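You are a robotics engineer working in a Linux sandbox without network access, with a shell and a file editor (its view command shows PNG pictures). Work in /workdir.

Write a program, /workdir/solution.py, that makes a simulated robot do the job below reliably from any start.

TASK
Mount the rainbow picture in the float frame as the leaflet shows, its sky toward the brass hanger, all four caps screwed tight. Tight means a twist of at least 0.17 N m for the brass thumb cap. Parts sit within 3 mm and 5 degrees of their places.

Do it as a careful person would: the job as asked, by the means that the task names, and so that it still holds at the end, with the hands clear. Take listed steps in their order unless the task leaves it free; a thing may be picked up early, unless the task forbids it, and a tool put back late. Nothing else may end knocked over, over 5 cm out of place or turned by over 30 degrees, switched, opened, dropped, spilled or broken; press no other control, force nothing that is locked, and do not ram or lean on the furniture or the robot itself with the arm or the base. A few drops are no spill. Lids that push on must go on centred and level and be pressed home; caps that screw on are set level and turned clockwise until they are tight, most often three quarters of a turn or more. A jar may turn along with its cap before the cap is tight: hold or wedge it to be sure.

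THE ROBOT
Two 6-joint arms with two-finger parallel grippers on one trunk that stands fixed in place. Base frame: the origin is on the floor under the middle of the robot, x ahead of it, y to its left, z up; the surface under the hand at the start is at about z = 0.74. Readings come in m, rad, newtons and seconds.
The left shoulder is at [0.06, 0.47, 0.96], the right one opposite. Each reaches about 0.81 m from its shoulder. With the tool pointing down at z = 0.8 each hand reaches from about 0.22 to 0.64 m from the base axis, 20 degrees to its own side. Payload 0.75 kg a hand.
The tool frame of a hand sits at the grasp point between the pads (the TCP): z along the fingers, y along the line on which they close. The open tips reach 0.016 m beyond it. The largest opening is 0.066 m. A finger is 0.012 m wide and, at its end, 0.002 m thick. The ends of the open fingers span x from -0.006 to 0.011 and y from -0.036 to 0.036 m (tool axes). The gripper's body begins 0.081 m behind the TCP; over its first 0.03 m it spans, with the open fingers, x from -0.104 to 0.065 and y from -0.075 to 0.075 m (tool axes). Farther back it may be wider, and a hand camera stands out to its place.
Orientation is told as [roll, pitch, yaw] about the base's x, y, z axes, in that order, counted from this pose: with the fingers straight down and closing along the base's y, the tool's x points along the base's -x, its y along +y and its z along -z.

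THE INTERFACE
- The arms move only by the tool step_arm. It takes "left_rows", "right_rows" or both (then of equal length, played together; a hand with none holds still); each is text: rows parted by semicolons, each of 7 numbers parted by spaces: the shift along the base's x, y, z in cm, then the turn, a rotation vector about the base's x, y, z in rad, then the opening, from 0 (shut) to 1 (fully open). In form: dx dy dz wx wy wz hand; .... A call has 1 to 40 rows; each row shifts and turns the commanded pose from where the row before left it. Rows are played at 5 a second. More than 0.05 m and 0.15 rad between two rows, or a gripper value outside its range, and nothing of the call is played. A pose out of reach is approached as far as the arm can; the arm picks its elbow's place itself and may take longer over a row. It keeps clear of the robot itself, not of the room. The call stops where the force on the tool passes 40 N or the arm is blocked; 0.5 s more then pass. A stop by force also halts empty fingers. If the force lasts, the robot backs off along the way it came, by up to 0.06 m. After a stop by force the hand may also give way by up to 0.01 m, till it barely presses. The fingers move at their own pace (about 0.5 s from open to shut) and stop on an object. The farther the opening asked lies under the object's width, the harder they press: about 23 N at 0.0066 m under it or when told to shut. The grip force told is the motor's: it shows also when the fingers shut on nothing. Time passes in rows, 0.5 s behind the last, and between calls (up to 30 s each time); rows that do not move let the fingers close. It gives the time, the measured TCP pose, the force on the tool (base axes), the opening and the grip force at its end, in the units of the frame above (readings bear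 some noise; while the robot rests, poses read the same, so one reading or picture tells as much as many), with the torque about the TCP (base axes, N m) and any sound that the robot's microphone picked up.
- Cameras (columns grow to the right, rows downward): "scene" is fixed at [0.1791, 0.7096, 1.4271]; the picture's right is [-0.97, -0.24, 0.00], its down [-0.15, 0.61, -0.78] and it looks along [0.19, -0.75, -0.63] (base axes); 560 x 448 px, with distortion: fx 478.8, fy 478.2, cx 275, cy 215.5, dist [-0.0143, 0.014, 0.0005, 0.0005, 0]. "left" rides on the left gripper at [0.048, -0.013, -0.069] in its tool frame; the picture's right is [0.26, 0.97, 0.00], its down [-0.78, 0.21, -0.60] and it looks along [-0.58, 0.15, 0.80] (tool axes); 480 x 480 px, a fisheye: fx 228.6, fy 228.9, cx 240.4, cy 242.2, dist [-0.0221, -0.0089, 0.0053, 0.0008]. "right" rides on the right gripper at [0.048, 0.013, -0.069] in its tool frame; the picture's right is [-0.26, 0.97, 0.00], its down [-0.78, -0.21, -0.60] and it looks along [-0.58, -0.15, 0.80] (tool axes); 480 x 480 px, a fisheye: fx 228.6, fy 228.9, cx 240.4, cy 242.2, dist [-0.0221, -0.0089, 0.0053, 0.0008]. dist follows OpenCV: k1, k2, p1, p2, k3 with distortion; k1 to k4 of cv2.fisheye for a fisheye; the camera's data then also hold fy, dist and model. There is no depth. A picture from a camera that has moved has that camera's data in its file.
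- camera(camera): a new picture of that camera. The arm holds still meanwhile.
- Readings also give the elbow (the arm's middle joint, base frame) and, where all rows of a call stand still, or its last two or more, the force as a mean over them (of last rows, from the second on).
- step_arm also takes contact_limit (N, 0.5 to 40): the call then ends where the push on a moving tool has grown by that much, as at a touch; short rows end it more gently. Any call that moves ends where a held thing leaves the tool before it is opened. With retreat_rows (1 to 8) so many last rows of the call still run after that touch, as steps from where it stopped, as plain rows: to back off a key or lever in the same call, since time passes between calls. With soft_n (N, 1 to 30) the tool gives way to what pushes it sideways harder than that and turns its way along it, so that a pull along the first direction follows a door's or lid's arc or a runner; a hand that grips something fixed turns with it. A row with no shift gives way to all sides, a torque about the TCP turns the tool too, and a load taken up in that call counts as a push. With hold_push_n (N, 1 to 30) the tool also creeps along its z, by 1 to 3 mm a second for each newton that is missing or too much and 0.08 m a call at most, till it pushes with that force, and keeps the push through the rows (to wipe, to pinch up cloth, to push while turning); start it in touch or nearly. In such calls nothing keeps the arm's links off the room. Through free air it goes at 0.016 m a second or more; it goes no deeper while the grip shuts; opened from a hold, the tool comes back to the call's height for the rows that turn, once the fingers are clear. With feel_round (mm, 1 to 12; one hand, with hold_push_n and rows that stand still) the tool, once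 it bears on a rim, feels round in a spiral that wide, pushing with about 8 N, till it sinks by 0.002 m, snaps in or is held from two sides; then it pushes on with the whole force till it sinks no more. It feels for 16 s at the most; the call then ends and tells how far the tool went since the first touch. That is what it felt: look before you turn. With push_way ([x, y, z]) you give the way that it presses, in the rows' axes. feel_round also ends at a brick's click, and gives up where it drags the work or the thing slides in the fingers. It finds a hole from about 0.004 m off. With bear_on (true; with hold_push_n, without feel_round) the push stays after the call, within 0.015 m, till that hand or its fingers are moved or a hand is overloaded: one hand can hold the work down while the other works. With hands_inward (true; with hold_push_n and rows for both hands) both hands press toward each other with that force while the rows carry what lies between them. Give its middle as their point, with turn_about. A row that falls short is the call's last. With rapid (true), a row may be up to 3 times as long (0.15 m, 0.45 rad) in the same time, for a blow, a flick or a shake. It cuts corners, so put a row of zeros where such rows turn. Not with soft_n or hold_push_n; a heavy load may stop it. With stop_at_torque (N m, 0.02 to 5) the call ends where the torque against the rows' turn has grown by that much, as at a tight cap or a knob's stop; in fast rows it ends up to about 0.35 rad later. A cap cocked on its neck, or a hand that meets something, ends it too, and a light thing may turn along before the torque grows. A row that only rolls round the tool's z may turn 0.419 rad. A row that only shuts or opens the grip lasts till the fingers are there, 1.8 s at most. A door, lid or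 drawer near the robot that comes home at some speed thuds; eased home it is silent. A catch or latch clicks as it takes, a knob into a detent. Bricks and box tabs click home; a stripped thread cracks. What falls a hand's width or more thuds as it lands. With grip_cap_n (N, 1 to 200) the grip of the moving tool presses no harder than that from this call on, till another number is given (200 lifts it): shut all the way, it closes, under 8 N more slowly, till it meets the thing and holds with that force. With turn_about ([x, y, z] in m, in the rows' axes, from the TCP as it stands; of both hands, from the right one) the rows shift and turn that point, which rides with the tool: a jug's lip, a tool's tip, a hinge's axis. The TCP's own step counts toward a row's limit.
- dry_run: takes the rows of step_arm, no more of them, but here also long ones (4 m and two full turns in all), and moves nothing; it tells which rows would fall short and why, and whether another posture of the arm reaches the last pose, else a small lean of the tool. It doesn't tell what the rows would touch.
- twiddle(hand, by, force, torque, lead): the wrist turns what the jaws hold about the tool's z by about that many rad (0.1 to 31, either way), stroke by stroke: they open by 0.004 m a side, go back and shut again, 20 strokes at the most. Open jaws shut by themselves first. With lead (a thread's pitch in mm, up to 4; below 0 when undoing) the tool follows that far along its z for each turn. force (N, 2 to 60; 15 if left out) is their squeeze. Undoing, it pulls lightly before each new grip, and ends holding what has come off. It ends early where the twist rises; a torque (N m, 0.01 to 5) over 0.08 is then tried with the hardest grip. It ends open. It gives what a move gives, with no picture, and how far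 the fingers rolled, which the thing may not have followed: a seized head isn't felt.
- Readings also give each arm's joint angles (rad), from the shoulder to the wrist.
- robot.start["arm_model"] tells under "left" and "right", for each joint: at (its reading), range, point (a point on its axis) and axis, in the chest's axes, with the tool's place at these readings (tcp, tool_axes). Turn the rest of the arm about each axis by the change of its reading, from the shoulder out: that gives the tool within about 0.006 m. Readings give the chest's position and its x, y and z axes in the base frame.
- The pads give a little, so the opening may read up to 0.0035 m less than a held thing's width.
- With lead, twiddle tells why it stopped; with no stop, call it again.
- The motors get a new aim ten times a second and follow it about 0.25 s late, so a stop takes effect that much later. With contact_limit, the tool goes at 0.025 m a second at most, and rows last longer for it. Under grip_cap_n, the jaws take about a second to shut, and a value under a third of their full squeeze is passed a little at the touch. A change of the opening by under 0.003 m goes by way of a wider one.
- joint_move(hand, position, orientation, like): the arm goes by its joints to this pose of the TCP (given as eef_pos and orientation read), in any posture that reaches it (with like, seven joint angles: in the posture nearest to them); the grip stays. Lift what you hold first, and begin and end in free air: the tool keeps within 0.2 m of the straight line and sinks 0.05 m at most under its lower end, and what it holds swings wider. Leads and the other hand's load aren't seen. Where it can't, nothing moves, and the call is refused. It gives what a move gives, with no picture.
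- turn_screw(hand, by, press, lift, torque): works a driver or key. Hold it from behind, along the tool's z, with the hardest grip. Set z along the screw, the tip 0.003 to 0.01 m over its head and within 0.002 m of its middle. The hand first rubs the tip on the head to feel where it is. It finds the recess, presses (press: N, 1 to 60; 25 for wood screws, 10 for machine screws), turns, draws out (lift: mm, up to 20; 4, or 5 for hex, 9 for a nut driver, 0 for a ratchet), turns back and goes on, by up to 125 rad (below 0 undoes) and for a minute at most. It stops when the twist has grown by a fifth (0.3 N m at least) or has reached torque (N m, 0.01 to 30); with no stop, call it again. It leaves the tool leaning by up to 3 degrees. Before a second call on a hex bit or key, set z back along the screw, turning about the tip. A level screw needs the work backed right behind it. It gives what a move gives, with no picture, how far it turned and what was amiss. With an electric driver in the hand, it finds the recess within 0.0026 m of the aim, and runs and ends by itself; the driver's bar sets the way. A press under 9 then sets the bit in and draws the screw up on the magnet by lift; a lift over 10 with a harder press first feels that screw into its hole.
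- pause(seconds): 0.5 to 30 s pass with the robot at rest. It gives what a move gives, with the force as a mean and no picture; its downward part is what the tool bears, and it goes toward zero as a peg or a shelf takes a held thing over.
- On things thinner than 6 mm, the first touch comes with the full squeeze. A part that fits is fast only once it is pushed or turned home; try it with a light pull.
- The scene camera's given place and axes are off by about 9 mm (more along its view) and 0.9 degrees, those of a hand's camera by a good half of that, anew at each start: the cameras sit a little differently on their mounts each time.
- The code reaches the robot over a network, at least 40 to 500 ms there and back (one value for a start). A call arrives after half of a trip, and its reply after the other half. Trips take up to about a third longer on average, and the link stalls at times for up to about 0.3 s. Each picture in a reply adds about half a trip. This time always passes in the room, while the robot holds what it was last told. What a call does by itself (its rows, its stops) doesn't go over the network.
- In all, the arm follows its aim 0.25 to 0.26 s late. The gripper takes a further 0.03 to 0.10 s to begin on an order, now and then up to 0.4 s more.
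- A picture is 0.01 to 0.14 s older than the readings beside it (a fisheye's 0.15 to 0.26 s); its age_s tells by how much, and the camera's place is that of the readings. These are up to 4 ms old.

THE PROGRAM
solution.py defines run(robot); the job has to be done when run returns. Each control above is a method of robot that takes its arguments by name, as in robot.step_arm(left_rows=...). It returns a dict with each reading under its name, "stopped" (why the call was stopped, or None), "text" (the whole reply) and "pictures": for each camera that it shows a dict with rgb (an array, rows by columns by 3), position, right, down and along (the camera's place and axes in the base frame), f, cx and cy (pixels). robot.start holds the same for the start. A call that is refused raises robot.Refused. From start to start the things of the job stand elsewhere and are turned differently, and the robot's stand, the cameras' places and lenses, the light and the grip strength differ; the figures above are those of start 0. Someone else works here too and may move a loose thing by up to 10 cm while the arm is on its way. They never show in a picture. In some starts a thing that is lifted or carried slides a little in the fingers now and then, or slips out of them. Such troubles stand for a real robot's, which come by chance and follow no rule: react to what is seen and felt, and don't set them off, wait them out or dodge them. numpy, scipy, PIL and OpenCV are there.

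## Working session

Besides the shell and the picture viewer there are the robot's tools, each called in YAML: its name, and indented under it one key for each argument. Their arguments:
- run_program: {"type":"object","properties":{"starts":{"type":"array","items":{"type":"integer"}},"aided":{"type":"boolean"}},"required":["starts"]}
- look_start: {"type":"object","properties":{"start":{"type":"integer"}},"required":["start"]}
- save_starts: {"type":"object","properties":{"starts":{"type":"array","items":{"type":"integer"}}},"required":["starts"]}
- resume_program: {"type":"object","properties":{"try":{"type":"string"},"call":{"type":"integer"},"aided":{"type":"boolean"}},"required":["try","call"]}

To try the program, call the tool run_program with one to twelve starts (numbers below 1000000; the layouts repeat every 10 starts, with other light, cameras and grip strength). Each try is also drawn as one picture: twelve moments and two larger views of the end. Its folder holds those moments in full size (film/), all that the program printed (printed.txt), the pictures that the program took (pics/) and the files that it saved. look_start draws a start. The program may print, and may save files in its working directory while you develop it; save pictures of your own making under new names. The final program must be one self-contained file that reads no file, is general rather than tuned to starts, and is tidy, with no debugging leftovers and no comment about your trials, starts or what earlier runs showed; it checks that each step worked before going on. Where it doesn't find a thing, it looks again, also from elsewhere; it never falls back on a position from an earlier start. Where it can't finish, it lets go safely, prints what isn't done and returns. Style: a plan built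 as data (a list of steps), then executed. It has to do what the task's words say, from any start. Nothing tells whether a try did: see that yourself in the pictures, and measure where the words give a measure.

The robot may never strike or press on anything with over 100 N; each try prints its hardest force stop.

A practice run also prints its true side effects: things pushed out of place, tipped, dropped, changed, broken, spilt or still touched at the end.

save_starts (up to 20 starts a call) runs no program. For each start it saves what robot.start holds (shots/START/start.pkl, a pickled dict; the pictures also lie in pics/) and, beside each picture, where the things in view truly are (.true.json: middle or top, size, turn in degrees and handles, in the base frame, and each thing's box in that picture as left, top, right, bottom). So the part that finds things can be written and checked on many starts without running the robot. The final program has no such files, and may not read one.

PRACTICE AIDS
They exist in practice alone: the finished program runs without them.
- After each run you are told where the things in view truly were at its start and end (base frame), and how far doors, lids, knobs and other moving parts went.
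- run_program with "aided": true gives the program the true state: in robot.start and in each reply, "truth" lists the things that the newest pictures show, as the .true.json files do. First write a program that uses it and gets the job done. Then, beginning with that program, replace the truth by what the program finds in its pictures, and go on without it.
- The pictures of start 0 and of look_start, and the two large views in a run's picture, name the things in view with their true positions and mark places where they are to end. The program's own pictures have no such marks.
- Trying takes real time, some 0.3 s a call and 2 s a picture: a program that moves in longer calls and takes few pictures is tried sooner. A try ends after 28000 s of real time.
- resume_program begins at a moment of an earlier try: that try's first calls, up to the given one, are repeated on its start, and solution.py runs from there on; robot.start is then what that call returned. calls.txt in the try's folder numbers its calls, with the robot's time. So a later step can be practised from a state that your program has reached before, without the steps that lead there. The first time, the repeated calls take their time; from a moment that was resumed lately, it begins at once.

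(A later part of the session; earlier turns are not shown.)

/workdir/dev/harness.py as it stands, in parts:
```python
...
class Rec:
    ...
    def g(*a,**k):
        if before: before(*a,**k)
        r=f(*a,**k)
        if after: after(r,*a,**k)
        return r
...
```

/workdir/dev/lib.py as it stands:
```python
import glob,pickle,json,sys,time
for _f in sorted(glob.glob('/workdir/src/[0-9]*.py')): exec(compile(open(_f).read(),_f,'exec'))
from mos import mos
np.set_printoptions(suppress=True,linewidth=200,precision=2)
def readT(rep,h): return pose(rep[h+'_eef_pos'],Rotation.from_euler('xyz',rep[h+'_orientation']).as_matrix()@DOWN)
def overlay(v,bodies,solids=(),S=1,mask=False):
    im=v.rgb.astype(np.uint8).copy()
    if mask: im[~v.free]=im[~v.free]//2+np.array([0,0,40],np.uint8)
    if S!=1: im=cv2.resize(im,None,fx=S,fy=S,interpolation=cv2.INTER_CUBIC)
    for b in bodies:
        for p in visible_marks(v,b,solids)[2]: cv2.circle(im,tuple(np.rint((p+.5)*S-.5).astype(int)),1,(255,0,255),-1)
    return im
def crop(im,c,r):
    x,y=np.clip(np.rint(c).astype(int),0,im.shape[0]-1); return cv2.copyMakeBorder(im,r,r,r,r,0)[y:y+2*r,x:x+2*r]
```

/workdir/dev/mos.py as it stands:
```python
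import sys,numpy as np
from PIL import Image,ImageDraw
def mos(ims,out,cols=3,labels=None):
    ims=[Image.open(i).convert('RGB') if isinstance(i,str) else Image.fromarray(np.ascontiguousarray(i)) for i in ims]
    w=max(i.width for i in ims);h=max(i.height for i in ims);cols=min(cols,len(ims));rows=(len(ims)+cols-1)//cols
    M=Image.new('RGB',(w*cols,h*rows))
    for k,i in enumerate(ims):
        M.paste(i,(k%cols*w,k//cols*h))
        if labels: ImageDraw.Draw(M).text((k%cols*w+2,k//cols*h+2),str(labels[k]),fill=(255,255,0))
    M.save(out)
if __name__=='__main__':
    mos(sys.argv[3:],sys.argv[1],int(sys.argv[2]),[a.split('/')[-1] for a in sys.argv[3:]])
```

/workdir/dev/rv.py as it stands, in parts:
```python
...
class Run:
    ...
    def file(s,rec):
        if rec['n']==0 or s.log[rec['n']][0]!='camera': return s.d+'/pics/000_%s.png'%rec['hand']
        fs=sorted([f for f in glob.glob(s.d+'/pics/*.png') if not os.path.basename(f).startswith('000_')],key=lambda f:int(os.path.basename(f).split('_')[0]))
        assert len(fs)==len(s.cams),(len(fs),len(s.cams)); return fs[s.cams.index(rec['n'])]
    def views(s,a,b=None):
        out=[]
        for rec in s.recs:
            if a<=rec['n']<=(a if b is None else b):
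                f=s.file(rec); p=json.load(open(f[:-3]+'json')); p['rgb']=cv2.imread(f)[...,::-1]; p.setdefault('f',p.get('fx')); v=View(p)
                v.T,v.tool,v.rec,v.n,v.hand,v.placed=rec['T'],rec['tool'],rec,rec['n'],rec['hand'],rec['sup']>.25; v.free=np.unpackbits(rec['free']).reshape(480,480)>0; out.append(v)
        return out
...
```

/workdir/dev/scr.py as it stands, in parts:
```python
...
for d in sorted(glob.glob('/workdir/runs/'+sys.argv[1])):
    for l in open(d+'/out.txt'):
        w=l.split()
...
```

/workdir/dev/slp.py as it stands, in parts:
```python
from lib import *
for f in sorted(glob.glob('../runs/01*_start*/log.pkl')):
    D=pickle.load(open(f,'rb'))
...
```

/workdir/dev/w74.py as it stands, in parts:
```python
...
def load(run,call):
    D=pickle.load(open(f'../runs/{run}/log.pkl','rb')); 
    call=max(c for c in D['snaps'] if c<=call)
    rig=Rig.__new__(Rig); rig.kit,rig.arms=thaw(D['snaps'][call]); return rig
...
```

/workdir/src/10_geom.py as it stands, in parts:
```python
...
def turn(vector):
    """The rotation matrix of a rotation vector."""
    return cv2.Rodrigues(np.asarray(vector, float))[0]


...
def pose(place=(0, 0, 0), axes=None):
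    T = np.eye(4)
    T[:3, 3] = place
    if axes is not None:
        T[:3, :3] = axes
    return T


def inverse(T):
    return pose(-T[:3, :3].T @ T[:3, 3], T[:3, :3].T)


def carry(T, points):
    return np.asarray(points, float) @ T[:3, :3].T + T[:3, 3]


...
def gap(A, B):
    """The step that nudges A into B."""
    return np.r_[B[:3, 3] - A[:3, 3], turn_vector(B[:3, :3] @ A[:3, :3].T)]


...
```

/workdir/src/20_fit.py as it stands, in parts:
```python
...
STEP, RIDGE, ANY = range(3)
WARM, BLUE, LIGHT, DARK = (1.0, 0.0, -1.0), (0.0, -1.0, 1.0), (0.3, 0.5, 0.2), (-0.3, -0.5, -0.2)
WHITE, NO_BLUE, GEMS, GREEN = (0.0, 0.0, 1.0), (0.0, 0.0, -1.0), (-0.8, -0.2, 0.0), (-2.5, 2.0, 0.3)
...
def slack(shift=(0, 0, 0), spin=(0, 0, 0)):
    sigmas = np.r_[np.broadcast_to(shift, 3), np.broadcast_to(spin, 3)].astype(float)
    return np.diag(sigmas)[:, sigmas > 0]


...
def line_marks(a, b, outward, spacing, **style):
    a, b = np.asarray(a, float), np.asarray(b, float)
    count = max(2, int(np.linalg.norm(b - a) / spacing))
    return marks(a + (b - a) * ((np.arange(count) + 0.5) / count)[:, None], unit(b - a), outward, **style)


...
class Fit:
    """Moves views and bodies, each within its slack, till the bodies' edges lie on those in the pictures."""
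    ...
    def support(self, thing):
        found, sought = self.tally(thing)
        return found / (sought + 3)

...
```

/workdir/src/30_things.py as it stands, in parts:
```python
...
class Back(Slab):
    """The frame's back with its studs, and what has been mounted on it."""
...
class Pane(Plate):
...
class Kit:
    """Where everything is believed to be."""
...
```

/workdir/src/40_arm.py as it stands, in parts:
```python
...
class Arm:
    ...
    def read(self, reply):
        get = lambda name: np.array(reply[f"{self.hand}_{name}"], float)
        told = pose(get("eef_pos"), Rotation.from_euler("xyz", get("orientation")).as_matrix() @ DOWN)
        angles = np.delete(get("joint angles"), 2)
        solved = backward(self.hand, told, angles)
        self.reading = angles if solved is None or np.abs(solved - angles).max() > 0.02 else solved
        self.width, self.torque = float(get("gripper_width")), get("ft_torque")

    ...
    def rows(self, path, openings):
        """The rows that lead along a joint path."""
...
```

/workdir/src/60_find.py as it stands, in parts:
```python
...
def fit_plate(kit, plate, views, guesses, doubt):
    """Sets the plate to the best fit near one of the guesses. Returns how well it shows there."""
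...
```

View /workdir/runs/016_start53/film.png

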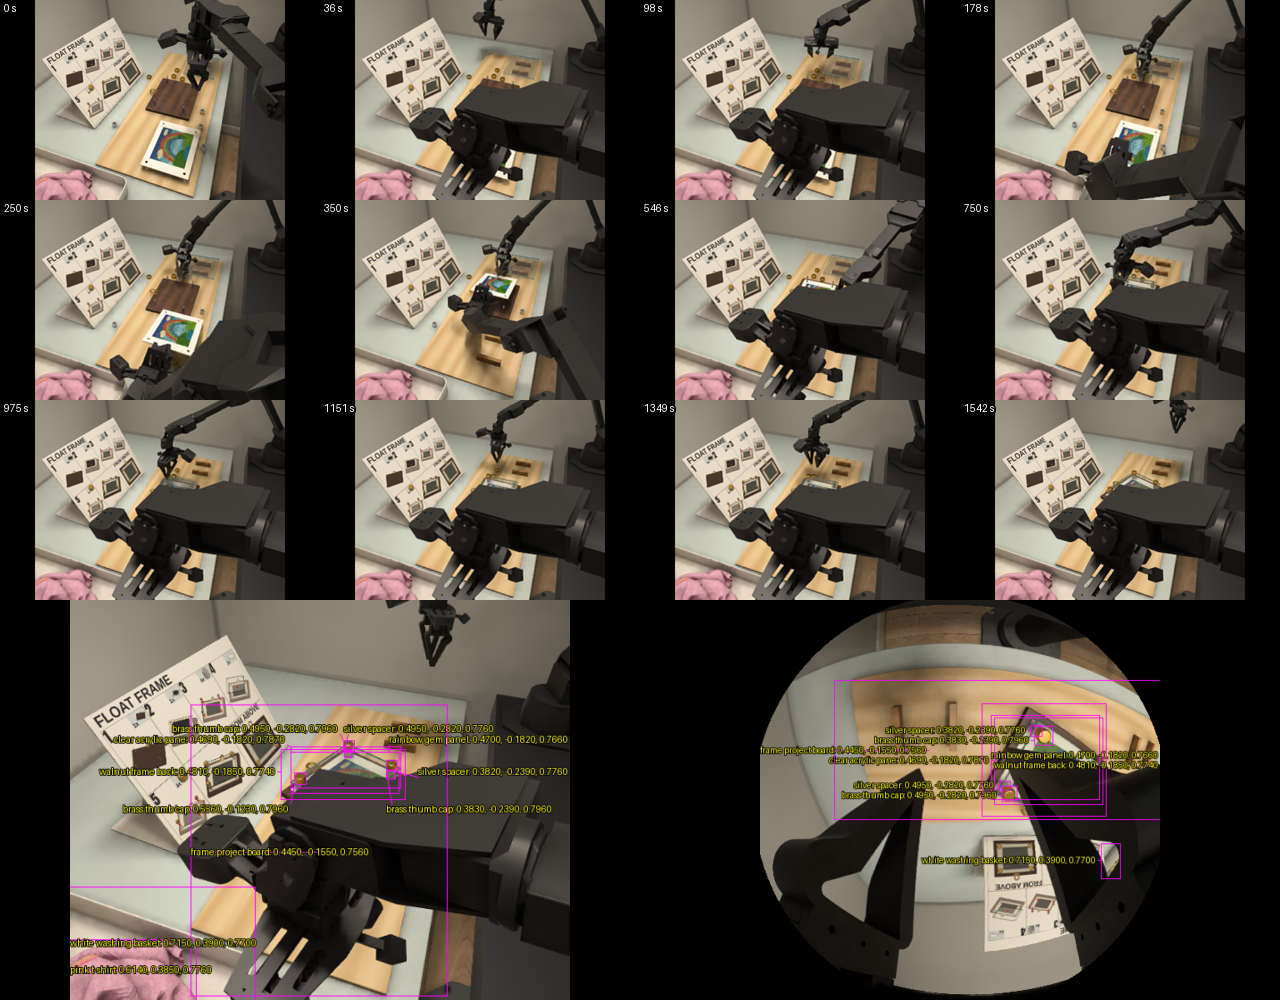

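```bash
cd /workdir/dev && cat > hk.py <<'EOF'
from lib import *
import re
out={'p':[],'g':[]}
for d in sorted(sum((glob.glob('../runs/'+a) for a in sys.argv[1:]),[])):
    D=pickle.load(open(d+'/log.pkl','rb')); V={v['n']:v for v in D['views']}; rows=[]; res=[]; kind=None
    for l in open(d+'/out.txt'):
        if '== ' in l:
            if res:
                A=np.array([r[1] for r in res]); out[kind].append(A.mean(0))
                if len(res)>1: print(d[8:].replace('_start',' '),kind,''.join(r[0] for r in res)[-6:].rjust(6),A.mean(0).round(1),np.mean([r[2] for r in res if r[0]=='h'] or [0],0).round(1))
            kind='p' if 'picture' in l else 'g'; res=[]
        if 'plate watch_plate' in l:
            v=np.array(re.findall(r'-?\d+\.?\d*',l),float); B=V[int(v[0])]['back']
            T=pose(v[2:5]*1e-3-.002*Z,turn(np.radians(v[5:8]))); far=np.array([0,-.085 if kind=='p' else .085,0])
            est=(carry(T,far)-carry(B,far))[:2]*1e3; mid=carry(T,Z*.002)*1e3
            pe=(mid-v[8:11]); be=(carry(B,far)-far)[:2]*1e3-v[13:15]
            rows.append(np.r_[est,pe,be,est-pe[:2]+be])
        if 'hook_on' in l and len(rows)>1: res.append(('H' if 'True' in l else 'h',rows[-2],(rows[-1]-rows[-2])[:2]))
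print('est miss xy | plate err xyz | stud err xy | true miss xy || drift')
for k,v in out.items(): print(k,len(v),np.mean(v,0),np.std(v,0))
EOF
python hk.py '011_*' '015_*' '016_*'
```

```text
011 51 g     hH [-0.1 -0.5 -1.3 -0.1 -1.   1.2  0.1  2.5 -0.3] [0.5 1.5]
011 52 p    hHH [ 0.6 -0.6 -0.4 -0.2 -0.3  0.1 -0.7  1.1 -1.1] [-0.2  0.1]
011 53 p    hhH [ 0.2 -0.1 -0.4  0.8 -0.2 -0.  -0.8  0.6 -1.7] [ 1.2 -1.5]
011 54 p     HH [-0.6 -0.1 -0.1  0.8  0.2 -0.1  0.2 -0.5 -0.7] 0.0
011 56 p     HH [ 0.1 -0.  -0.4  0.5 -0.2  0.1  0.3  0.6 -0.3] 0.0
011 56 g     hH [-0.1  0.1 -0.9  0.1 -1.5  1.3  0.2  2.1  0.2] [-0.1  1.3]
015 61 g     HH [ 0.6  0.1  1.3 -0.1 -0.2  1.   0.1  0.3  0.2] 0.0
015 62 g     hH [-0.1  0.2 -1.   0.1 -1.9  1.2  0.1  2.1  0.2] [0.3 0.4]
015 78 p     hH [ 0.9 -0.2 -0.6  0.5  0.3 -0.2  0.   1.3 -0.7] [ 0.1 -0.9]
016 53 p hhhhhH [-0.1 -0.1 -0.8  0.6 -0.1 -0.1 -2.   0.5 -2.7] [ 1.4 -1.4]
016 70 p     HH [ 0.   0.1  0.2  0.   0.3  0.4 -0.7  0.2 -0.7] 0.0
016 71 g     hH [-0.4 -0.4 -1.1 -0.7 -2.2  0.8 -0.   1.6  0.2] [1.2 1. ]
016 72 p     hH [ 0.4 -0.4 -0.6 -0.1 -0.2  0.1 -0.8  1.  -1.2] [ 0.2 -0.7]
016 76 p hhhhhH [-0.   0.1 -0.3  0.7 -0.2  0.1 -1.5  0.3 -2. ] [ 1.5 -1.2]
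016 77 p     hH [ 1.  -0.1 -0.1  0.  -0.4  0.2  0.4  1.2  0.3] [ 1.9 -0.1]
016 88 p     hH [ 0.5  0.2 -0.2  0.6  0.2  0.  -0.2  0.8 -0.7] [ 0.  -2.2]
est miss xy | plate err xyz | stud err xy | true miss xy || drift
p 33 [-0.16 -0.11 -0.38  0.38 -0.07  0.06 -0.3   0.27 -0.79] [0.58 0.38 0.37 0.46 0.33 0.14 0.56 0.65 0.73]
g 29 [-0.23  0.07  0.13 -0.02 -0.9   0.99  0.15  0.63  0.25] [0.66 0.44 0.93 0.47 0.8  0.27 0.34 1.2  0.61]
```

```bash
cd /workdir && for d in runs/015_start* runs/016_start*; do awk -v d=${d#runs/0} '/ pick .*cost/{p=$0; n=0} /==/{s=$0} /load slip_on/{n++} /  slip_on (T|F)/{if(n>2) {split(s,a," "); split(p,b,")"); print d, n, a[6],a[7],a[8], b[2], $1}}' $d/out.txt; done
```

```text
15_start60 3 top left spacer 0.53 left cost 0.17 lean -17 169
15_start62 3 top left spacer 0.60 left cost 0.08 lean -11 130
15_start62 3 bottom left cap 0.79 right cost 0.00 lean -0 609
15_start66 4 top left spacer 0.55 left cost 1.25 lean -51 133
15_start67 4 top right cap 0.76 right cost 0.00 lean -0 367
15_start69 3 top left spacer 0.73 left cost 0.10 lean -11 123
15_start69 3 bottom right spacer 0.58 left cost 1.66 lean -56 192
16_start64 7 top left spacer 0.64 left cost 1.77 lean -51 160
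16_start64 5 top right spacer 0.61 right cost 1.23 lean -45 210
16_start77 3 top left spacer 0.70 left cost 0.06 lean -6 125
16_start77 3 top right spacer 0.72 left cost 2.18 lean -45 158
16_start79 4 top left spacer 0.86 left cost 0.04 lean -6 174
```

```bash
cd /workdir && f(){ awk -v a=$2 -v b=$3 '$1>a && $1<=b' runs/$1/out.txt | grep -E "load (steer|slip_on)" | grep -B1 slip_on | grep -v "^--" | sed -e 's/load //' -e 's/ sup.*//' -e 's/\[[^]]*\] at//' | paste - - ; }; f 016_start64 122 160; echo; f 016_start64 170 210; echo; f 015_start66 100 133; echo; f 015_start67 340 367; grep "== screw on the top right" runs/015_start67/out.txt; echo; f 016_start79 150 174
```

```text
128   steer 0.62 0.62  [61.2 85.1 73.9] T(61 85 74 y2 t180)	130   slip_on 0.65 0.66  [62.4 84.3 65.7] T(63 84 66 y2 t180)
132   steer 0.63 0.63  [62.1 84.5 71.7] T(62 84 73 y2 t179)	134   slip_on 0.67 0.67  [62.9 83.6 66.0] T(63 83 67 y2 t179)
136   steer 0.62 0.62  [62.4 84.8 72.8] T(63 84 74 y3 t179)	138   slip_on 0.68 0.69  [62.8 84.2 65.1] T(63 84 66 y2 t180)
142   steer 0.62 0.62  [63.2 85.3 73.5] T(63 85 75 y2 t179)	144   slip_on 0.70 0.70  [62.8 84.5 64.6] T(62 84 66 y2 t180)
146   steer 0.65 0.65  [60.6 84.3 72.5] T(60 84 73 y2 t179)	148   slip_on 0.70 0.70  [62.1 83.7 64.7] T(62 83 66 y2 t180)
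150   steer 0.63 0.63  [64.0 83.7 74.5] T(64 83 75 y2 t179)	152   slip_on 0.62 0.63  [64.6 84.2 66.1] T(64 84 67 y2 t180)
158   steer 0.67 0.67  [61.1 84.7 73.4] T(61 84 75 y2 t180)	160   slip_on 0.69 0.70  [62.1 84.9 58.0] T(61 84 59 y2 t179)

180   steer 0.70 0.71  [60.3 -85.1 73.2] T(61 -86 72 y73 t179)	182   slip_on 0.70 0.70  [60.9 -84.7 66.0] T(62 -86 66 y73 t180)
186   steer 0.71 0.71  [60.9 -84.6 73.2] T(62 -86 73 y73 t180)	188   slip_on 0.70 0.70  [60.9 -85.0 66.0] T(62 -86 66 y72 t180)
194   steer 0.67 0.65  [58.9 -87.8 69.2] T(60 -89 68 y73 t179)	196   slip_on 0.69 0.69  [61.4 -84.9 66.2] T(62 -86 66 y72 t180)
202   steer 0.66 0.66  [62.7 -83.4 74.2] T(64 -84 74 y73 t180)	204   slip_on 0.69 0.69  [61.7 -84.1 66.6] T(63 -85 66 y72 t179)
208   steer 0.71 0.71  [59.2 -86.3 72.2] T(60 -87 71 y72 t179)	210   slip_on 0.68 0.69  [60.3 -84.7 58.0] T(61 -86 57 y73 t179)

117   steer 0.69 0.70  [61.0 85.7 71.6] T(60 85 72 y-33 t179)	119   slip_on 0.69 0.70  [61.0 85.0 64.5] T(60 84 66 y-33 t179)
123   steer 0.68 0.69  [60.7 85.1 73.2] T(60 84 74 y-33 t179)	125   slip_on 0.69 0.69  [60.6 85.1 64.4] T(60 84 66 y-33 t179)
127   steer 0.68 0.69  [60.3 86.3 70.9] T(59 85 72 y-33 t179)	129   slip_on 0.70 0.69  [61.6 85.2 64.7] T(61 84 66 y-33 t179)
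131   steer 0.67 0.68  [61.1 86.5 74.2] T(60 86 74 y-33 t179)	133   slip_on 0.67 0.68  [60.8 86.5 58.6] T(60 86 60 y-33 t179)

351   steer 0.67 0.71  [63.6 -83.8 73.1] T(63 -83 71 y-86 t0)	353   slip_on 0.58 0.69  [64.8 -81.9 66.6] T(65 -81 66 y-86 t3)
355   steer 0.61 0.68  [62.1 -82.7 71.7] T(62 -82 71 y-85 t4)	357   slip_on 0.50 0.70  [62.4 -82.0 66.5] T(63 -82 64 y-83 t12)
361   steer 0.72 0.75  [61.2 -83.9 70.4] T(61 -84 69 y-81 t3)	363   slip_on 0.71 0.74  [60.8 -83.7 66.5] T(61 -84 65 y-80 t1)
365   steer 0.72 0.73  [61.5 -84.3 71.6] T(61 -84 69 y-80 t2)	367   slip_on 0.64 0.73  [60.4 -84.0 62.6] T(61 -84 61 y-78 t5)
333  == screw on the top right cap t=664 [-0.6 -0.9] 1.16 T(-1 1 34 y-89 t0)

156   steer 0.57 0.59  [59.4 88.6 68.1] T(59 87 70 y159 t0)	158   slip_on 0.58 0.58  [61.5 85.8 63.7] T(61 84 66 y159 t1)
164   steer 0.48 0.52  [60.8 84.1 74.8] T(60 83 77 y159 t1)	166   slip_on 0.56 0.57  [60.7 84.7 63.6] T(60 83 67 y159 t1)
168   steer 0.53 0.54  [59.7 85.8 75.0] T(58 84 77 y159 t0)	170   slip_on 0.57 0.58  [61.1 84.8 63.9] T(60 83 66 y159 t0)
172   steer 0.53 0.55  [61.7 86.6 73.7] T(60 85 76 y159 t1)	174   slip_on 0.50 0.55  [62.1 86.4 57.6] T(61 84 60 y159 t1)
```

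```bash
cd /workdir/dev && cat rv.py && cat > hk2.py <<'EOF'
from rv import *
for run,a,b in (('016_start53',55,92),('016_start76',95,130)):
    D=pickle.load(open(f'../runs/{run}/log.pkl','rb'))
    for v in D['views']:
        if a<=v['n']<=b and v['hand']=='right': print(v['n'],v['T'][:3,3]*1e3,v['back'][:2,3]*1e3,'%.2f'%v['sup'])
r=Run('016_start53'); ims=[]
D=pickle.load(open(f'../runs/016_start53/log.pkl','rb')); V={v['n']:v for v in D['views']}
for n in (62,88):
    v=r.views(n,n)[0]; ims.append(overlay(v,[Back(pose())],S=1.5))
cv2.imwrite('a.png',np.hstack(ims)[...,::-1])
EOF
python hk2.py
```

```text
# loader of recorded views of a harness run
from lib import *
import os
class Run:
    def __init__(s,name):
        s.d=glob.glob('/workdir/runs/'+name)[-1]; P=pickle.load(open(s.d+'/log.pkl','rb')); s.log,s.recs,s.O=P['log'],P['views'],P['O']
        s.cams=[i for i,(n,k,r) in enumerate(s.log) if n=='camera']
    def file(s,rec):
        if rec['n']==0 or s.log[rec['n']][0]!='camera': return s.d+'/pics/000_%s.png'%rec['hand']
        fs=sorted([f for f in glob.glob(s.d+'/pics/*.png') if not os.path.basename(f).startswith('000_')],key=lambda f:int(os.path.basename(f).split('_')[0]))
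        assert len(fs)==len(s.cams),(len(fs),len(s.cams)); return fs[s.cams.index(rec['n'])]
    def views(s,a,b=None):
        out=[]
        for rec in s.recs:
            if a<=rec['n']<=(a if b is None else b):
                f=s.file(rec); p=json.load(open(f[:-3]+'json')); p['rgb']=cv2.imread(f)[...,::-1]; p.setdefault('f',p.get('fx')); v=View(p)
                v.T,v.tool,v.rec,v.n,v.hand,v.placed=rec['T'],rec['tool'],rec,rec['n'],rec['hand'],rec['sup']>.25; v.free=np.unpackbits(rec['free']).reshape(480,480)>0; out.append(v)
        return out
    def kit(s,v,plates=True):
        k=Kit(); k.back.T=v.rec['back']
        if plates: k.plates=[Panel(pose(REST_PLACES[0])),Pane(pose(REST_PLACES[1]))]
        return k
58 [ -45.17 -133.55  183.29] [-0.07 -0.18] 0.83
60 [ -40.87 -133.72  148.72] [ 0.01 -0.01] 0.83
62 [ -41.22 -134.05  122.17] [0.09 0.04] 0.79
73 [ -39.41 -134.28  121.1 ] [ 0.05 -1.63] 0.69
75 [ -39.32 -134.39  120.98] [ 0.1  -1.86] 0.64
77 [ -39.31 -134.42  120.89] [ 0.15 -2.07] 0.60
79 [ -39.26 -134.47  120.84] [ 0.23 -2.16] 0.63
81 [ -39.27 -134.55  120.87] [ 0.27 -2.15] 0.63
84 [ -39.06 -134.61  120.62] [ 0.21 -2.1 ] 0.75
86 [ -39.07 -134.64  120.59] [ 0.29 -2.12] 0.64
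88 [ -38.94 -134.58  120.59] [ 0.38 -2.1 ] 0.64
90 [ -38.95 -134.59  120.56] [ 0.45 -2.07] 0.63
98 [ -52.12 -136.77  184.12] [ 0.01 -0.69] 0.87
100 [ -50.42 -135.68  149.09] [ 0.01 -0.61] 0.85
102 [ -51.59 -136.12  121.97] [ 0.11 -0.49] 0.85
113 [ -49.41 -135.82  121.6 ] [-0.09 -0.31] 0.80
115 [ -49.3  -135.77  121.55] [-0.1  -0.27] 0.78
117 [ -49.21 -135.76  121.52] [-0.13 -0.26] 0.76
119 [ -49.12 -135.7   121.39] [-0.19 -0.29] 0.76
122 [ -49.06 -134.92  121.14] [-0.02 -1.08] 0.78
124 [ -49.04 -135.1   121.07] [ 0.12 -1.58] 0.78
126 [ -49.02 -135.39  121.05] [ 0.18 -1.69] 0.76
128 [ -48.88 -135.35  120.94] [ 0.22 -1.81] 0.73
```

View /workdir/dev/a.png

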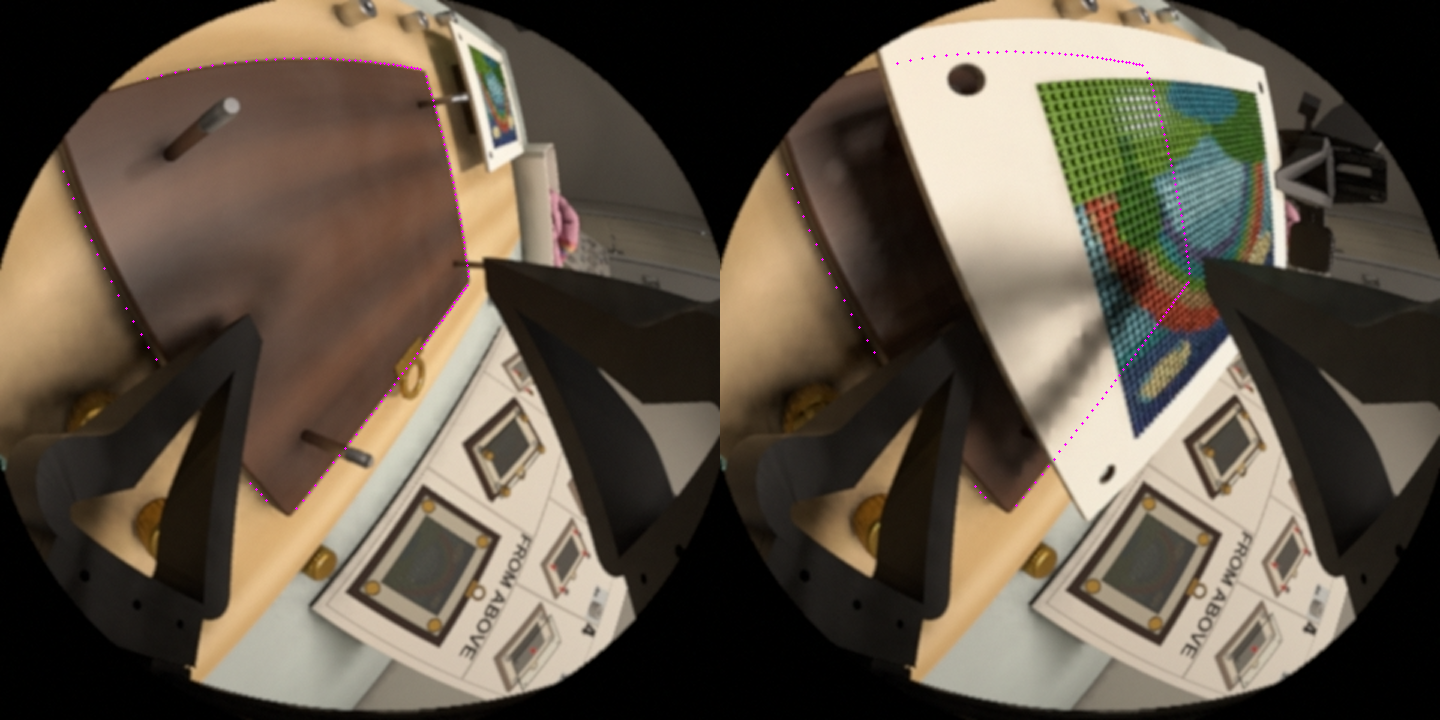

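```bash
cd /workdir/dev && cat > hk3.py <<'EOF'
from rv import *
import re
out={'p':[],'g':[]}
for d in sorted(sum((glob.glob('../runs/'+a) for a in sys.argv[1:]),[])):
    r=Run(d[8:]); V={v['n']:v for v in r.recs}; kind=None; rows=[]; first=True; line=d[8:].replace('_start',' ')
    for l in open(d+'/out.txt'):
        if '== mount' in l: kind='p' if 'picture' in l else 'g'; rows=[]; first=True
        if ' lifted' in l: rows=[]; n0=max(n for n in V if n<int(l.split()[0]) and V[n]['hand']==('right' if kind=='p' else 'left'))
        if 'plate watch_plate' in l: rows.append(np.array(re.findall(r'-?\d+\.?\d*',l),float))
        if 'hook_on' in l and first:
            first=False; E=[]
            for v in rows[1:-1]:
                view=r.views(int(v[0]))[0]; old=V[int(v[0])]; view.T=V[n0]['T']; k=Kit(); k.back.T=V[n0]['back']
                p=(Panel if kind=='p' else Pane)(pose(v[2:5]*1e-3-.002*Z,turn(np.radians(v[5:8])))); T0=p.T; far=np.array([0,-.085 if kind=='p' else .085,0])
                s=fit_plate(k,p,[view],[p.T],slack(.002,.015))
                e=lambda T,B:np.r_[(carry(T,Z*.002)*1e3-v[8:11])-np.r_[B[:2,3]*1e3-v[13:15],0],(carry(T,far)-carry(B,far))[:2]*1e3]
                E.append(np.r_[e(T0,old['back']),e(p.T,k.back.T)])
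            E=np.mean(E,0); out[kind].append(E); line+=' '+kind+('H' if 'True' in l else 'h')+str(E[[0,1,2,5,6,7]].round(1))+str((E[8:]-E[3:5]).round(1))
    print(line)
for k,v in out.items(): print(k,len(v),np.mean(v,0),np.std(v,0))
EOF
OMP_NUM_THREADS=1 python hk3.py '015_*' '016_*'
```

```text
015 60 pH[ 0.1  0.9  0.1 -2.4  0.5  0.9][-2.7 -0.3] gH[-0.5 -0.1 -0.3 -3.1  0.3 -0.3][-2.5  0.4]
015 61 pH[-0.1  0.5 -0.2 -1.3 -0.7  0.2][-1.2 -1.2] gH[ 0.1 -0.1  0.  -0.9 -0.9  2.7][-0.8 -0.9]
015 62 pH[-0.8  0.8 -0.3 -3.4  0.5 -0.8][-2.6 -0.4] gh[-1.9  0.1 -2.  -2.4  1.1 -2.1][-0.7  1. ]
015 63 pH[-0.   0.6 -0.  -2.9  1.3  0.3][-2.8  0.7] gH[ 1.  -0.3  0.3 -0.4  0.4  0.7][-1.4  0.8]
015 64 pH[-0.4  0.8  0.1 -2.4  1.   0.8][-1.9  0.2] gH[-1.3 -0.  -1.7 -2.7 -0.1 -0.6][-1.3 -0. ]
015 65 pH[-0.4  1.  -0.3 -1.8  1.3  0.9][-1.2  0.3] gH[-1.4 -0.3 -1.4 -3.9 -0.7 -0.6][-2.3 -0.4]
015 66 pH[-0.2  0.6  0.2 -2.9  0.6  0.2][-2.5 -0. ] gH[ 0.5  0.4  0.2 -0.3  2.2  0.3][-0.7  1.9]
015 67 pH[-1.  -0.2  0.1 -2.9 -0.3  0.4][-2.4 -0.2] gH[-0.1  0.4 -0.6 -0.8  1.7 -0.2][-0.7  1.3]
015 68 pH[ 0.   0.7 -0.2 -0.6 -0.8  0.3][-0.8 -1.6] gH[-1.4 -0.5 -1.8 -4.3 -0.8 -2. ][-2.8 -0.2]
015 69 pH[ 0.1  0.4 -0.1 -2.5  0.3  0.2][-2.3 -0.1] gH[-0.5  0.9 -0.6 -2.5  1.5 -0.6][-1.9  0.6]
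015 74 pH[-0.5  0.4 -0.4 -1.  -1.1  0.3][-0.7 -1.5]
015 78 ph[-0.2  0.3  0.3 -2.   0.3  0.8][-1.8 -0.1] gH[ 0.2 -0.1 -0.6  0.1  1.8 -0.3][-0.3  1.8]
016 53 ph[-0.7  2.8 -0.1 -2.7  1.1  1. ][-2.4 -1.7] gH[ 0.1  0.  -0.9 -1.4 -0.4  0.3][-1.5 -0.4]
016 64 pH[-0.   0.8 -0.2 -1.2  0.6  0.5][-1.3 -0.3] gH[-0.2  0.3  0.1 -0.5  1.7  0.9][-0.4  1.4]
016 70 pH[-0.2  0.7 -0.1 -1.9  0.7  0.4][-1.6 -0.1] gH[-1.4 -0.2 -1.7 -3.7  0.3 -2. ][-2.2  0.5]
016 71 pH[-0.5  0.4 -0.1 -2.4 -0.2  0.6][-2.1 -0.7] gh[-1.3 -0.7 -1.8 -3.4 -1.1 -0.6][-1.9 -0.5]
016 72 ph[-0.3  0.7 -0.2 -1.  -1.2  0. ][-1.9 -1.9] gH[-1.3 -0.4 -1.5 -2.8 -0.6 -0.7][-1.3 -0.2]
016 73 pH[-0.4  0.8 -0.3 -2.6  0.3  0.7][-2.5 -0.5] gH[-0.2  0.4 -0.  -1.5  1.3  0.4][-1.3  0.9]
016 74 pH[-0.6  0.2 -0.3 -1.8 -0.   0.6][-1.1 -0.3] gH[-1.3 -0.6 -1.1 -1.1  0.5 -0.5][-0.1  1.2]
016 75 pH[-0.7  0.9  0.1 -3.2  1.3  0.7][-2.5  0.4] gh[-2.1 -0.7 -2.1 -4.9 -1.1 -1.3][-2.5 -0.3]
016 76 ph[ 0.2  0.4 -0.  -2.6  0.1 -0.3][-2.7 -0.3] gH[-1.  -0.3 -1.5 -3.5 -0.1 -1.5][-2.3  0.3]
016 77 ph[-0.1 -0.4 -0.3 -1.6 -1.6 -0.2][-1.8 -1.2] gH[-0.2  0.5 -0.3 -1.3  1.9 -0.1][-1.2  1.5]
numpy/_core/fromnumeric.py:3860: RuntimeWarning: Mean of empty slice.
  return _methods._mean(a, axis=axis, dtype=dtype,
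numpy/_core/_methods.py:144: RuntimeWarning: invalid value encountered in scalar divide
  ret = ret.dtype.type(ret / rcount)
Traceback (most recent call last):
  File "/workdir/dev/hk3.py", line 18, in <module>
    E=np.mean(E,0); out[kind].append(E); line+=' '+kind+('H' if 'True' in l else 'h')+str(E[[0,1,2,5,6,7]].round(1))+str((E[8:]-E[3:5]).round(1))
                                                                                          ~^^^^^^^^^^^^^^^
IndexError: invalid index to scalar variable.
```

```bash
cd /workdir/dev && cat > hk4.py <<'EOF'
from rv import *
for run,a,b in (('016_start53',61,84),('016_start76',101,126)):
    r=Run(run); V={v['n']:v for v in r.recs}
    for i in range(a,b):
        n,k,rep=r.log[i]
        if 'right_eef_pos' in rep and (i<a+12 or i%3==0): print(i,n,list(k)[0],np.array(rep['right_eef_pos'])*1e3,np.array(rep['right_orientation'])*1e3)
    for v in r.views(a,b):
        if v.hand=='right':
            p=json.load(open(r.file(v.rec)[:-3]+'json')); g=np.float32(v.rgb[...,1]); 
            if v.n==a+1: g0=g; T0=v.T
            print(v.n,np.array(p['position'])*1e3,gap(T0,v.T)*1e3,[np.round(cv2.phaseCorrelate(g0[s],g[s],cv2.createHanningWindow(g[s].shape[::-1],cv2.CV_32F))[0],2) for s in (np.s_[340:430,230:320],np.s_[310:380,70:140])]) if not (g0:=g0.copy()) is None else 0
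EOF
sed -i 's/phaseCorrelate(g0\[s\],g\[s\]/phaseCorrelate(g0[s].copy(),g[s].copy()/' hk4.py; python hk4.py
```

```text
61 step_arm right_rows [ 446.7 -232.3  810.1] [944.  17.  65.]
63 step_arm left_rows [ 447.5 -232.5  809.7] [946.  17.  64.]
65 step_arm left_rows [ 447.9 -232.5  809.7] [946.  16.  64.]
67 step_arm left_rows [ 448.  -232.2  809.4] [946.  16.  64.]
69 step_arm left_rows [ 448.5 -232.3  809.3] [946.  14.  65.]
70 step_arm left_rows [ 448.8 -232.4  809.4] [946.  14.  63.]
71 step_arm left_rows [ 448.9 -232.5  809.3] [946.  14.  63.]
72 step_arm left_rows [ 449.1 -232.5  809.2] [946.  14.  63.]
78 step_arm left_rows [ 449.3 -232.8  809. ] [944.  14.  63.]
62 [ 402.3 -283.6  862. ] [0. 0. 0. 0. 0. 0.] [array([ 0., -0.]), array([-0., -0.])]
73 [ 404.  -284.   860.9] [ 1.81 -0.22 -1.07  0.49 -4.5  -1.01] [array([ 0.1, -0.8]), array([-0.67, -0.85])]
75 [ 404.1 -284.   860.8] [ 1.9  -0.33 -1.19  0.36 -4.44  0.44] [array([ 0.03, -0.93]), array([-1.04, -1.68])]
77 [ 404.1 -284.1  860.7] [ 1.91 -0.36 -1.28 -0.02 -4.72  0.33] [array([ 0.19, -1.01]), array([-0.96, -1.69])]
79 [ 404.2 -284.1  860.7] [ 1.96 -0.42 -1.33 -0.12 -4.7   1.02] [array([ 0.18, -1.06]), array([-1.02, -1.9 ])]
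81 [ 404.2 -284.1  860.6] [ 1.95 -0.5  -1.3   0.46 -4.48  0.07] [array([ 0.16, -1.12]), array([-1.07, -1.74])]
84 [ 404.3 -284.1  860.5] [ 2.16 -0.55 -1.55  0.95 -5.13 -0.85] [array([ 0.34, -1.11]), array([-1.03, -1.79])]
101 step_arm right_rows [ 398.1 -136.2  810.4] [944.   3.  37.]
103 step_arm left_rows [ 398.7 -136.2  810.5] [946.   2.  37.]
105 step_arm left_rows [ 399.1 -136.1  810.6] [946.   0.  37.]
107 step_arm left_rows [ 399.7 -136.1  810.8] [946.   0.  37.]
109 step_arm left_rows [ 400.2 -136.   810.8] [946.  -2.  37.]
110 step_arm left_rows [ 400.1 -136.   810.6] [948.  -2.  37.]
111 step_arm left_rows [ 400.3 -136.   810.6] [948.  -2.  35.]
112 step_arm left_rows [ 400.5 -136.   810.5] [948.  -2.  35.]
114 step_arm left_rows [ 400.6 -136.   810.4] [948.  -2.  35.]
120 step_arm left_rows [ 400.8 -136.   810.5] [948.  -2.  35.]
123 step_arm left_rows [ 401.  -136.   810.4] [948.  -2.  35.]
102 [ 351.4 -186.6  861.7] [0. 0. 0. 0. 0. 0.] [array([0., 0.]), array([-0., -0.])]
113 [ 353.3 -186.1  861.5] [ 2.18  0.31 -0.37  3.64 -4.39  0.13] [array([-1.12, -0.74]), array([0.  , 0.08])]
115 [ 353.4 -186.1  861.4] [ 2.29  0.36 -0.42  3.65 -4.44  0.12] [array([-1.09, -0.74]), array([-0.07,  0.12])]
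117 [ 353.5 -186.1  861.4] [ 2.39  0.37 -0.46  3.63 -4.37  0.03] [array([-1.  , -0.79]), array([-0.04,  0.06])]
119 [ 353.5 -186.1  861.3] [ 2.47  0.42 -0.58  4.   -4.65 -0.12] [array([-1.06, -0.75]), array([ 0.04, -0.04])]
122 [ 353.6 -186.1  861.2] [ 2.54  1.2  -0.84  4.16 -5.27  0.28] [array([-0.86, -0.94]), array([0.06, 0.03])]
124 [ 353.7 -186.2  861.1] [ 2.56  1.02 -0.9   3.65 -5.4   1.08] [array([-0.75, -0.9 ]), array([0.  , 0.01])]
126 [ 353.7 -186.2  861. ] [ 2.57  0.73 -0.92  3.98 -5.06  0.  ] [array([-0.74, -0.89]), array([-0.03,  0.07])]
```

```bash
cd /workdir/dev && python - <<'EOF'
s=open('hk3.py').read()
s=s.replace("view.T=V[n0]['T'];","view.T=V[n0]['T']@inverse(nom(V[n0]))@nom(old);").replace("for v in rows[1:-1]:","for v in rows[-3:-1] if len(rows)>2 else rows[:1]:").replace("out={","def nom(rec):\n    p=json.load(open(r.file(rec)[:-3]+'json')); u,_,vt=np.linalg.svd(np.column_stack([p[k] for k in ('right','down','along')])); return pose(p['position'],u@vt)\nout={")
s=s.replace("if 'hook_on' in l and first:","if 'hook_on' in l and first and rows:").replace("+str((E[8:]-E[3:5]).round(1))","")
open('hk3.py','w').write(s)
EOF
OMP_NUM_THREADS=1 python hk3.py '015_*' '016_*' | sed 's/  */ /g'
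```

```text
015 60 pH[0.1 0.9 0.1 0.3 0.7 0. ] gH[-0.5 -0.1 -0.3 -0.3 -0. -0.2]
015 61 pH[-0.1 0.5 -0.2 -0.1 0.7 -0.3] gH[0.2 0.2 0.1 0.4 0.1 0.1]
015 62 pH[-0.8 0.8 -0.3 -0.6 0.8 -0.7] gh[-1.9 0.1 -2. -2.1 0.2 -2.2]
015 63 pH[-0. 0.6 -0. 0.1 0.7 -0. ] gH[ 1. -0.4 0.3 0.6 0.1 -0. ]
015 64 pH[-0.5 0.9 0. -0.5 1. 0. ] gH[-1.3 -0. -1.7 -1.2 -0.1 -1.4]
015 65 pH[-0.6 1. -0.4 -0.5 1.3 -0.3] gH[-1.6 -0.3 -1.7 -1.8 0.3 -1.7]
015 66 pH[0.1 0.7 0.3 0. 0.9 0.3] gH[ 0.7 0.4 -0.2 0.2 0.4 -0.3]
015 67 pH[-0.9 -0.3 0.1 -0.4 -0.5 0.1] gH[-0.1 0.4 -0.6 -0.1 0.5 -0.3]
015 68 pH[ 0. 0.7 -0.2 0.1 0.6 -0.2] gH[-1.4 -0.5 -1.8 -1. -0.4 -1.8]
015 69 pH[ 0.2 0.5 -0.4 0.1 0.8 -0.4] gH[-0.5 0.9 -0.6 -0.2 1. -0.7]
015 74 pH[-0.6 0.4 -0.1 -0.6 0.4 -0.2]
015 78 ph[-0.2 0.3 0.3 -0.1 0.2 0.2] gH[ 0.2 -0.1 -0.6 0.5 0.2 -0.3]
016 53 ph[-1. 2.9 -0.3 -0.6 0.4 -0.3] gH[ 0.1 0.2 -0.7 0.1 0.3 -0.7]
016 64 pH[-0. 0.8 -0.2 0. 0.5 -0.6] gH[-0. 0.3 0.2 -0.1 0.5 0.7]
016 70 pH[-0.1 0.6 -0.1 -0. 0.3 -0.3] gH[-1.4 -0.2 -1.7 -1.4 -0.3 -1.8]
016 71 pH[-0.5 0.4 -0.1 -0.3 0.3 -0. ] gh[-1.3 -0.7 -1.8 -1.3 -0.7 -2.1]
016 72 ph[-0.4 0.5 -0.3 -0.1 0.6 -0.1] gH[-1.3 -0.4 -1.5 -1.4 -0.3 -1.5]
016 73 pH[-0.7 0.7 -0.2 -0.4 0.5 -0.3] gH[ 0.3 0.3 -0.3 0.4 0.5 -0.3]
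016 74 pH[-0.6 0.2 -0.3 -0.5 0.1 -0.2] gH[-1.3 -0.6 -1.1 -1.4 -0.6 -1.5]
016 75 pH[-0.7 0.9 0.1 -0.4 0.6 0.1] gh[-2. -0.9 -2.1 -2. -0.4 -1.9]
016 76 ph[ 0.2 0.4 -0. -0.1 0.5 -0. ] gH[-1. -0.3 -1.5 -1.1 -0.2 -1.9]
016 77 ph[-0.1 -0.4 -0.3 0.3 -0.5 0.1] gH[ 0.2 0.5 -0.2 0.2 0.5 -0. ]
016 79
016 88 ph[-0.5 0.6 0.1 -0.3 0.5 0.4] gH[-0.6 -0.9 -0.7 -0.4 -0.6 -0.7]
p 23 [-0.33 0.64 -0.12 -0.07 -0.13 -0.2 0.49 -0.13 -0.04 -0.29] [0.36 0.59 0.21 0.68 0.52 0.29 0.4 0.26 0.71 0.84]
g 22 [-0.62 -0.1 -0.95 -0.03 0.09 -0.61 0.04 -0.93 -0.03 0.22] [0.86 0.45 0.76 0.94 0.52 0.85 0.44 0.83 1.01 0.56]
```

```bash
cd /workdir/dev && cat > hk5.py <<'EOF'
from rv import *
import re
ims=[]
for run,n in (('016_start75',284),):
    r=Run(run); l=[l for l in open(r.d+'/out.txt') if l.startswith(f'{n} ') and 'watch_plate' in l][0]; v=np.array(re.findall(r'-?\d+\.?\d*',l),float)
    view=r.views(n)[0]; p=Pane(pose(v[2:5]*1e-3-.002*Z,turn(np.radians(v[5:8]))))
    ims.append(overlay(view,[p],S=2.2))
cv2.imwrite('a.png',np.hstack(ims)[:850,:,::-1])
EOF
python hk5.py
```

```text
(no output)
```

View /workdir/dev/a.png

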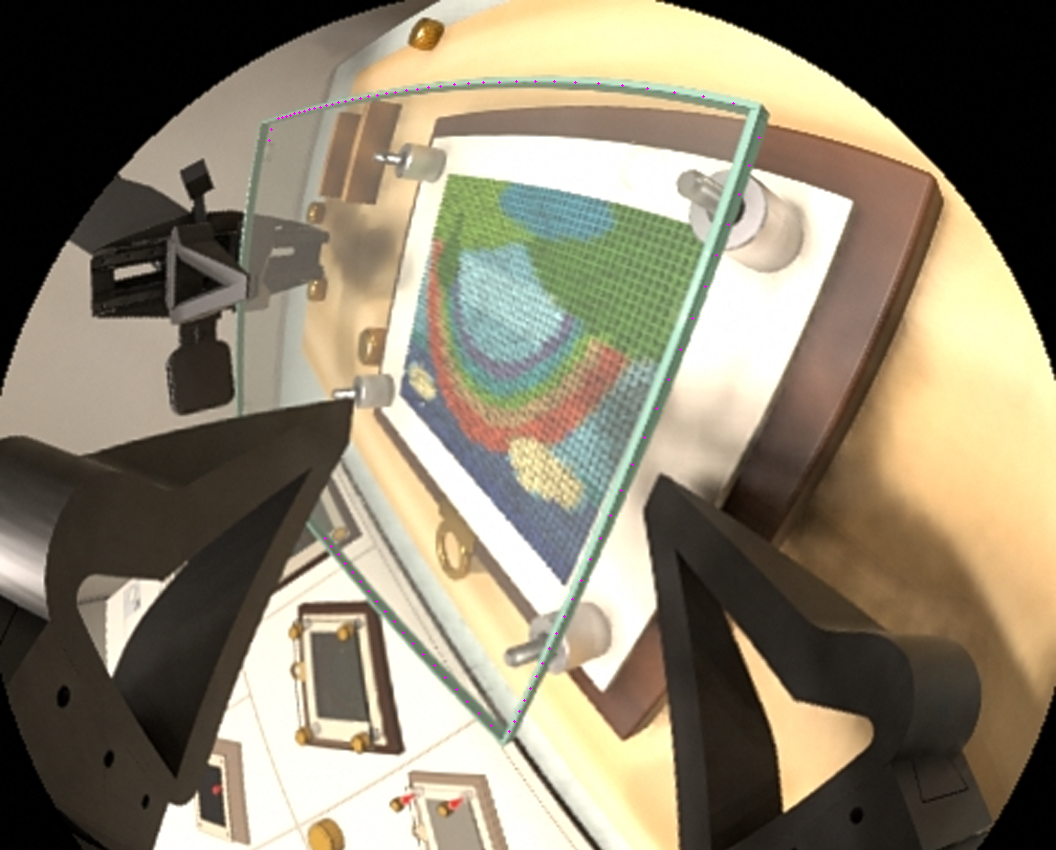

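```bash
cd /workdir/dev && cat > hk6.py <<'EOF'
from rv import *
import re
data=[]
for d in sorted(sum((glob.glob('../runs/'+a) for a in ('011_*','015_*','016_*')),[])):
    r=Run(d[8:]); kind=None; rows=[]
    for l in open(d+'/out.txt'):
        if '== mount' in l: kind='p' if 'picture' in l else 'g'; rows=[]
        if 'plate watch_plate' in l and kind=='g': rows.append(np.array(re.findall(r'-?\d+\.?\d*',l),float))
        if 'hook_on' in l and kind=='g' and rows:
            data.append([(r.views(int(v[0]))[0],v) for v in rows[1:-1]]); break
def rim(w,out,lo,hi,kind,tint,ridge=0):
    def m(self,eye):
        rows=[]
        for normal,along in ((X,Y),(-X,Y),(Y,X),(-Y,X)):
            middle,run=normal*(self.half+out),along*self.half*.95
            facing=(eye-middle)@normal>0
            for a,n in ((middle+Z*(lo if facing else hi),normal),(middle-normal*w+Z*(hi if facing else lo),-normal)):
                rows.append(line_marks(a-run,a+run,n,.007,tint=tint,kind=kind))
        if ridge: rows.append(m0(self,eye)[::2])
        return np.vstack(rows)
    return m
m0=Pane.marks
def test(name,m):
    Pane.marks=m; E=[]
    for run in data:
        e=[]
        for view,v in run:
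            p=Pane(pose(v[2:5]*1e-3-.002*Z,turn(np.radians(v[5:8])))); p.slack=slack(.003,.02); s=Fit([view],[p],(),(5,3,2)).support(p); B=view.rec['back']
            e.append(np.r_[(carry(p.T,Z*.002)*1e3-v[8:11])-np.r_[B[:2,3]*1e3-v[13:15],0],s])
        if e: E.append(np.mean(e,0))
    print(name,len(E),np.mean(E,0),np.std(E,0),flush=True)
if __name__=='__main__':
    test('ridge',m0)
    for w in (.0012,.002):
        for nm,kind,tint in (('any',ANY,LIGHT),('green',STEP,GREEN),('gr2',STEP,(-1.5,1,0.))):
            test(f'{nm} {w}',rim(w,0.0001,0,.0042,kind,tint))
EOF
OMP_NUM_THREADS=1 python hk6.py
```

```text
ridge 30 [-0.66 -0.08 -0.88  0.78] [0.92 0.43 0.84 0.03]
any 0.0012 30 [-0.3  -0.11 -1.08  0.63] [0.43 0.44 0.53 0.05]
green 0.0012 30 [-0.36 -0.12 -0.63  0.84] [0.39 0.36 0.28 0.03]
gr2 0.0012 30 [-0.24 -0.08 -0.87  0.73] [0.45 0.36 0.33 0.05]
any 0.002 30 [-0.88 -0.09 -0.73  0.53] [0.58 0.43 0.53 0.04]
green 0.002 30 [-0.79  0.27 -0.49  0.67] [0.45 0.48 0.28 0.02]
gr2 0.002 30 [-0.8   0.03 -0.61  0.6 ] [0.45 0.42 0.29 0.03]
```

```bash
cd /workdir/dev && cat > hk7.py <<'EOF'
from hk6 import *
for w,out,lo,hi in ((.001,.0001,0,.004),(.0012,.0003,0,.004),(.001,0,0,.004),(.0008,0,0,.004),(.001,-.0002,0,.004),(.001,0,0,.0042)):
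    test(f'{w} {out} {lo} {hi}',rim(w,out,lo,hi,STEP,GREEN))
EOF
OMP_NUM_THREADS=1 python hk7.py
```

```text
0.001 0.0001 0 0.004 30 [-0.19 -0.16 -0.56  0.81] [0.42 0.36 0.29 0.03]
0.0012 0.0003 0 0.004 30 [-0.2  -0.36 -0.64  0.83] [0.4  0.36 0.29 0.03]
0.001 0 0 0.004 30 [-0.25 -0.01 -0.51  0.81] [0.42 0.36 0.29 0.03]
0.0008 0 0 0.004 30 [-0.15 -0.11 -0.56  0.77] [0.44 0.36 0.3  0.03]
0.001 -0.0002 0 0.004 30 [-0.39  0.27 -0.39  0.82] [0.42 0.35 0.29 0.03]
0.001 0 0 0.0042 30 [-0.28 -0.05 -0.6   0.83] [0.41 0.36 0.29 0.03]
```

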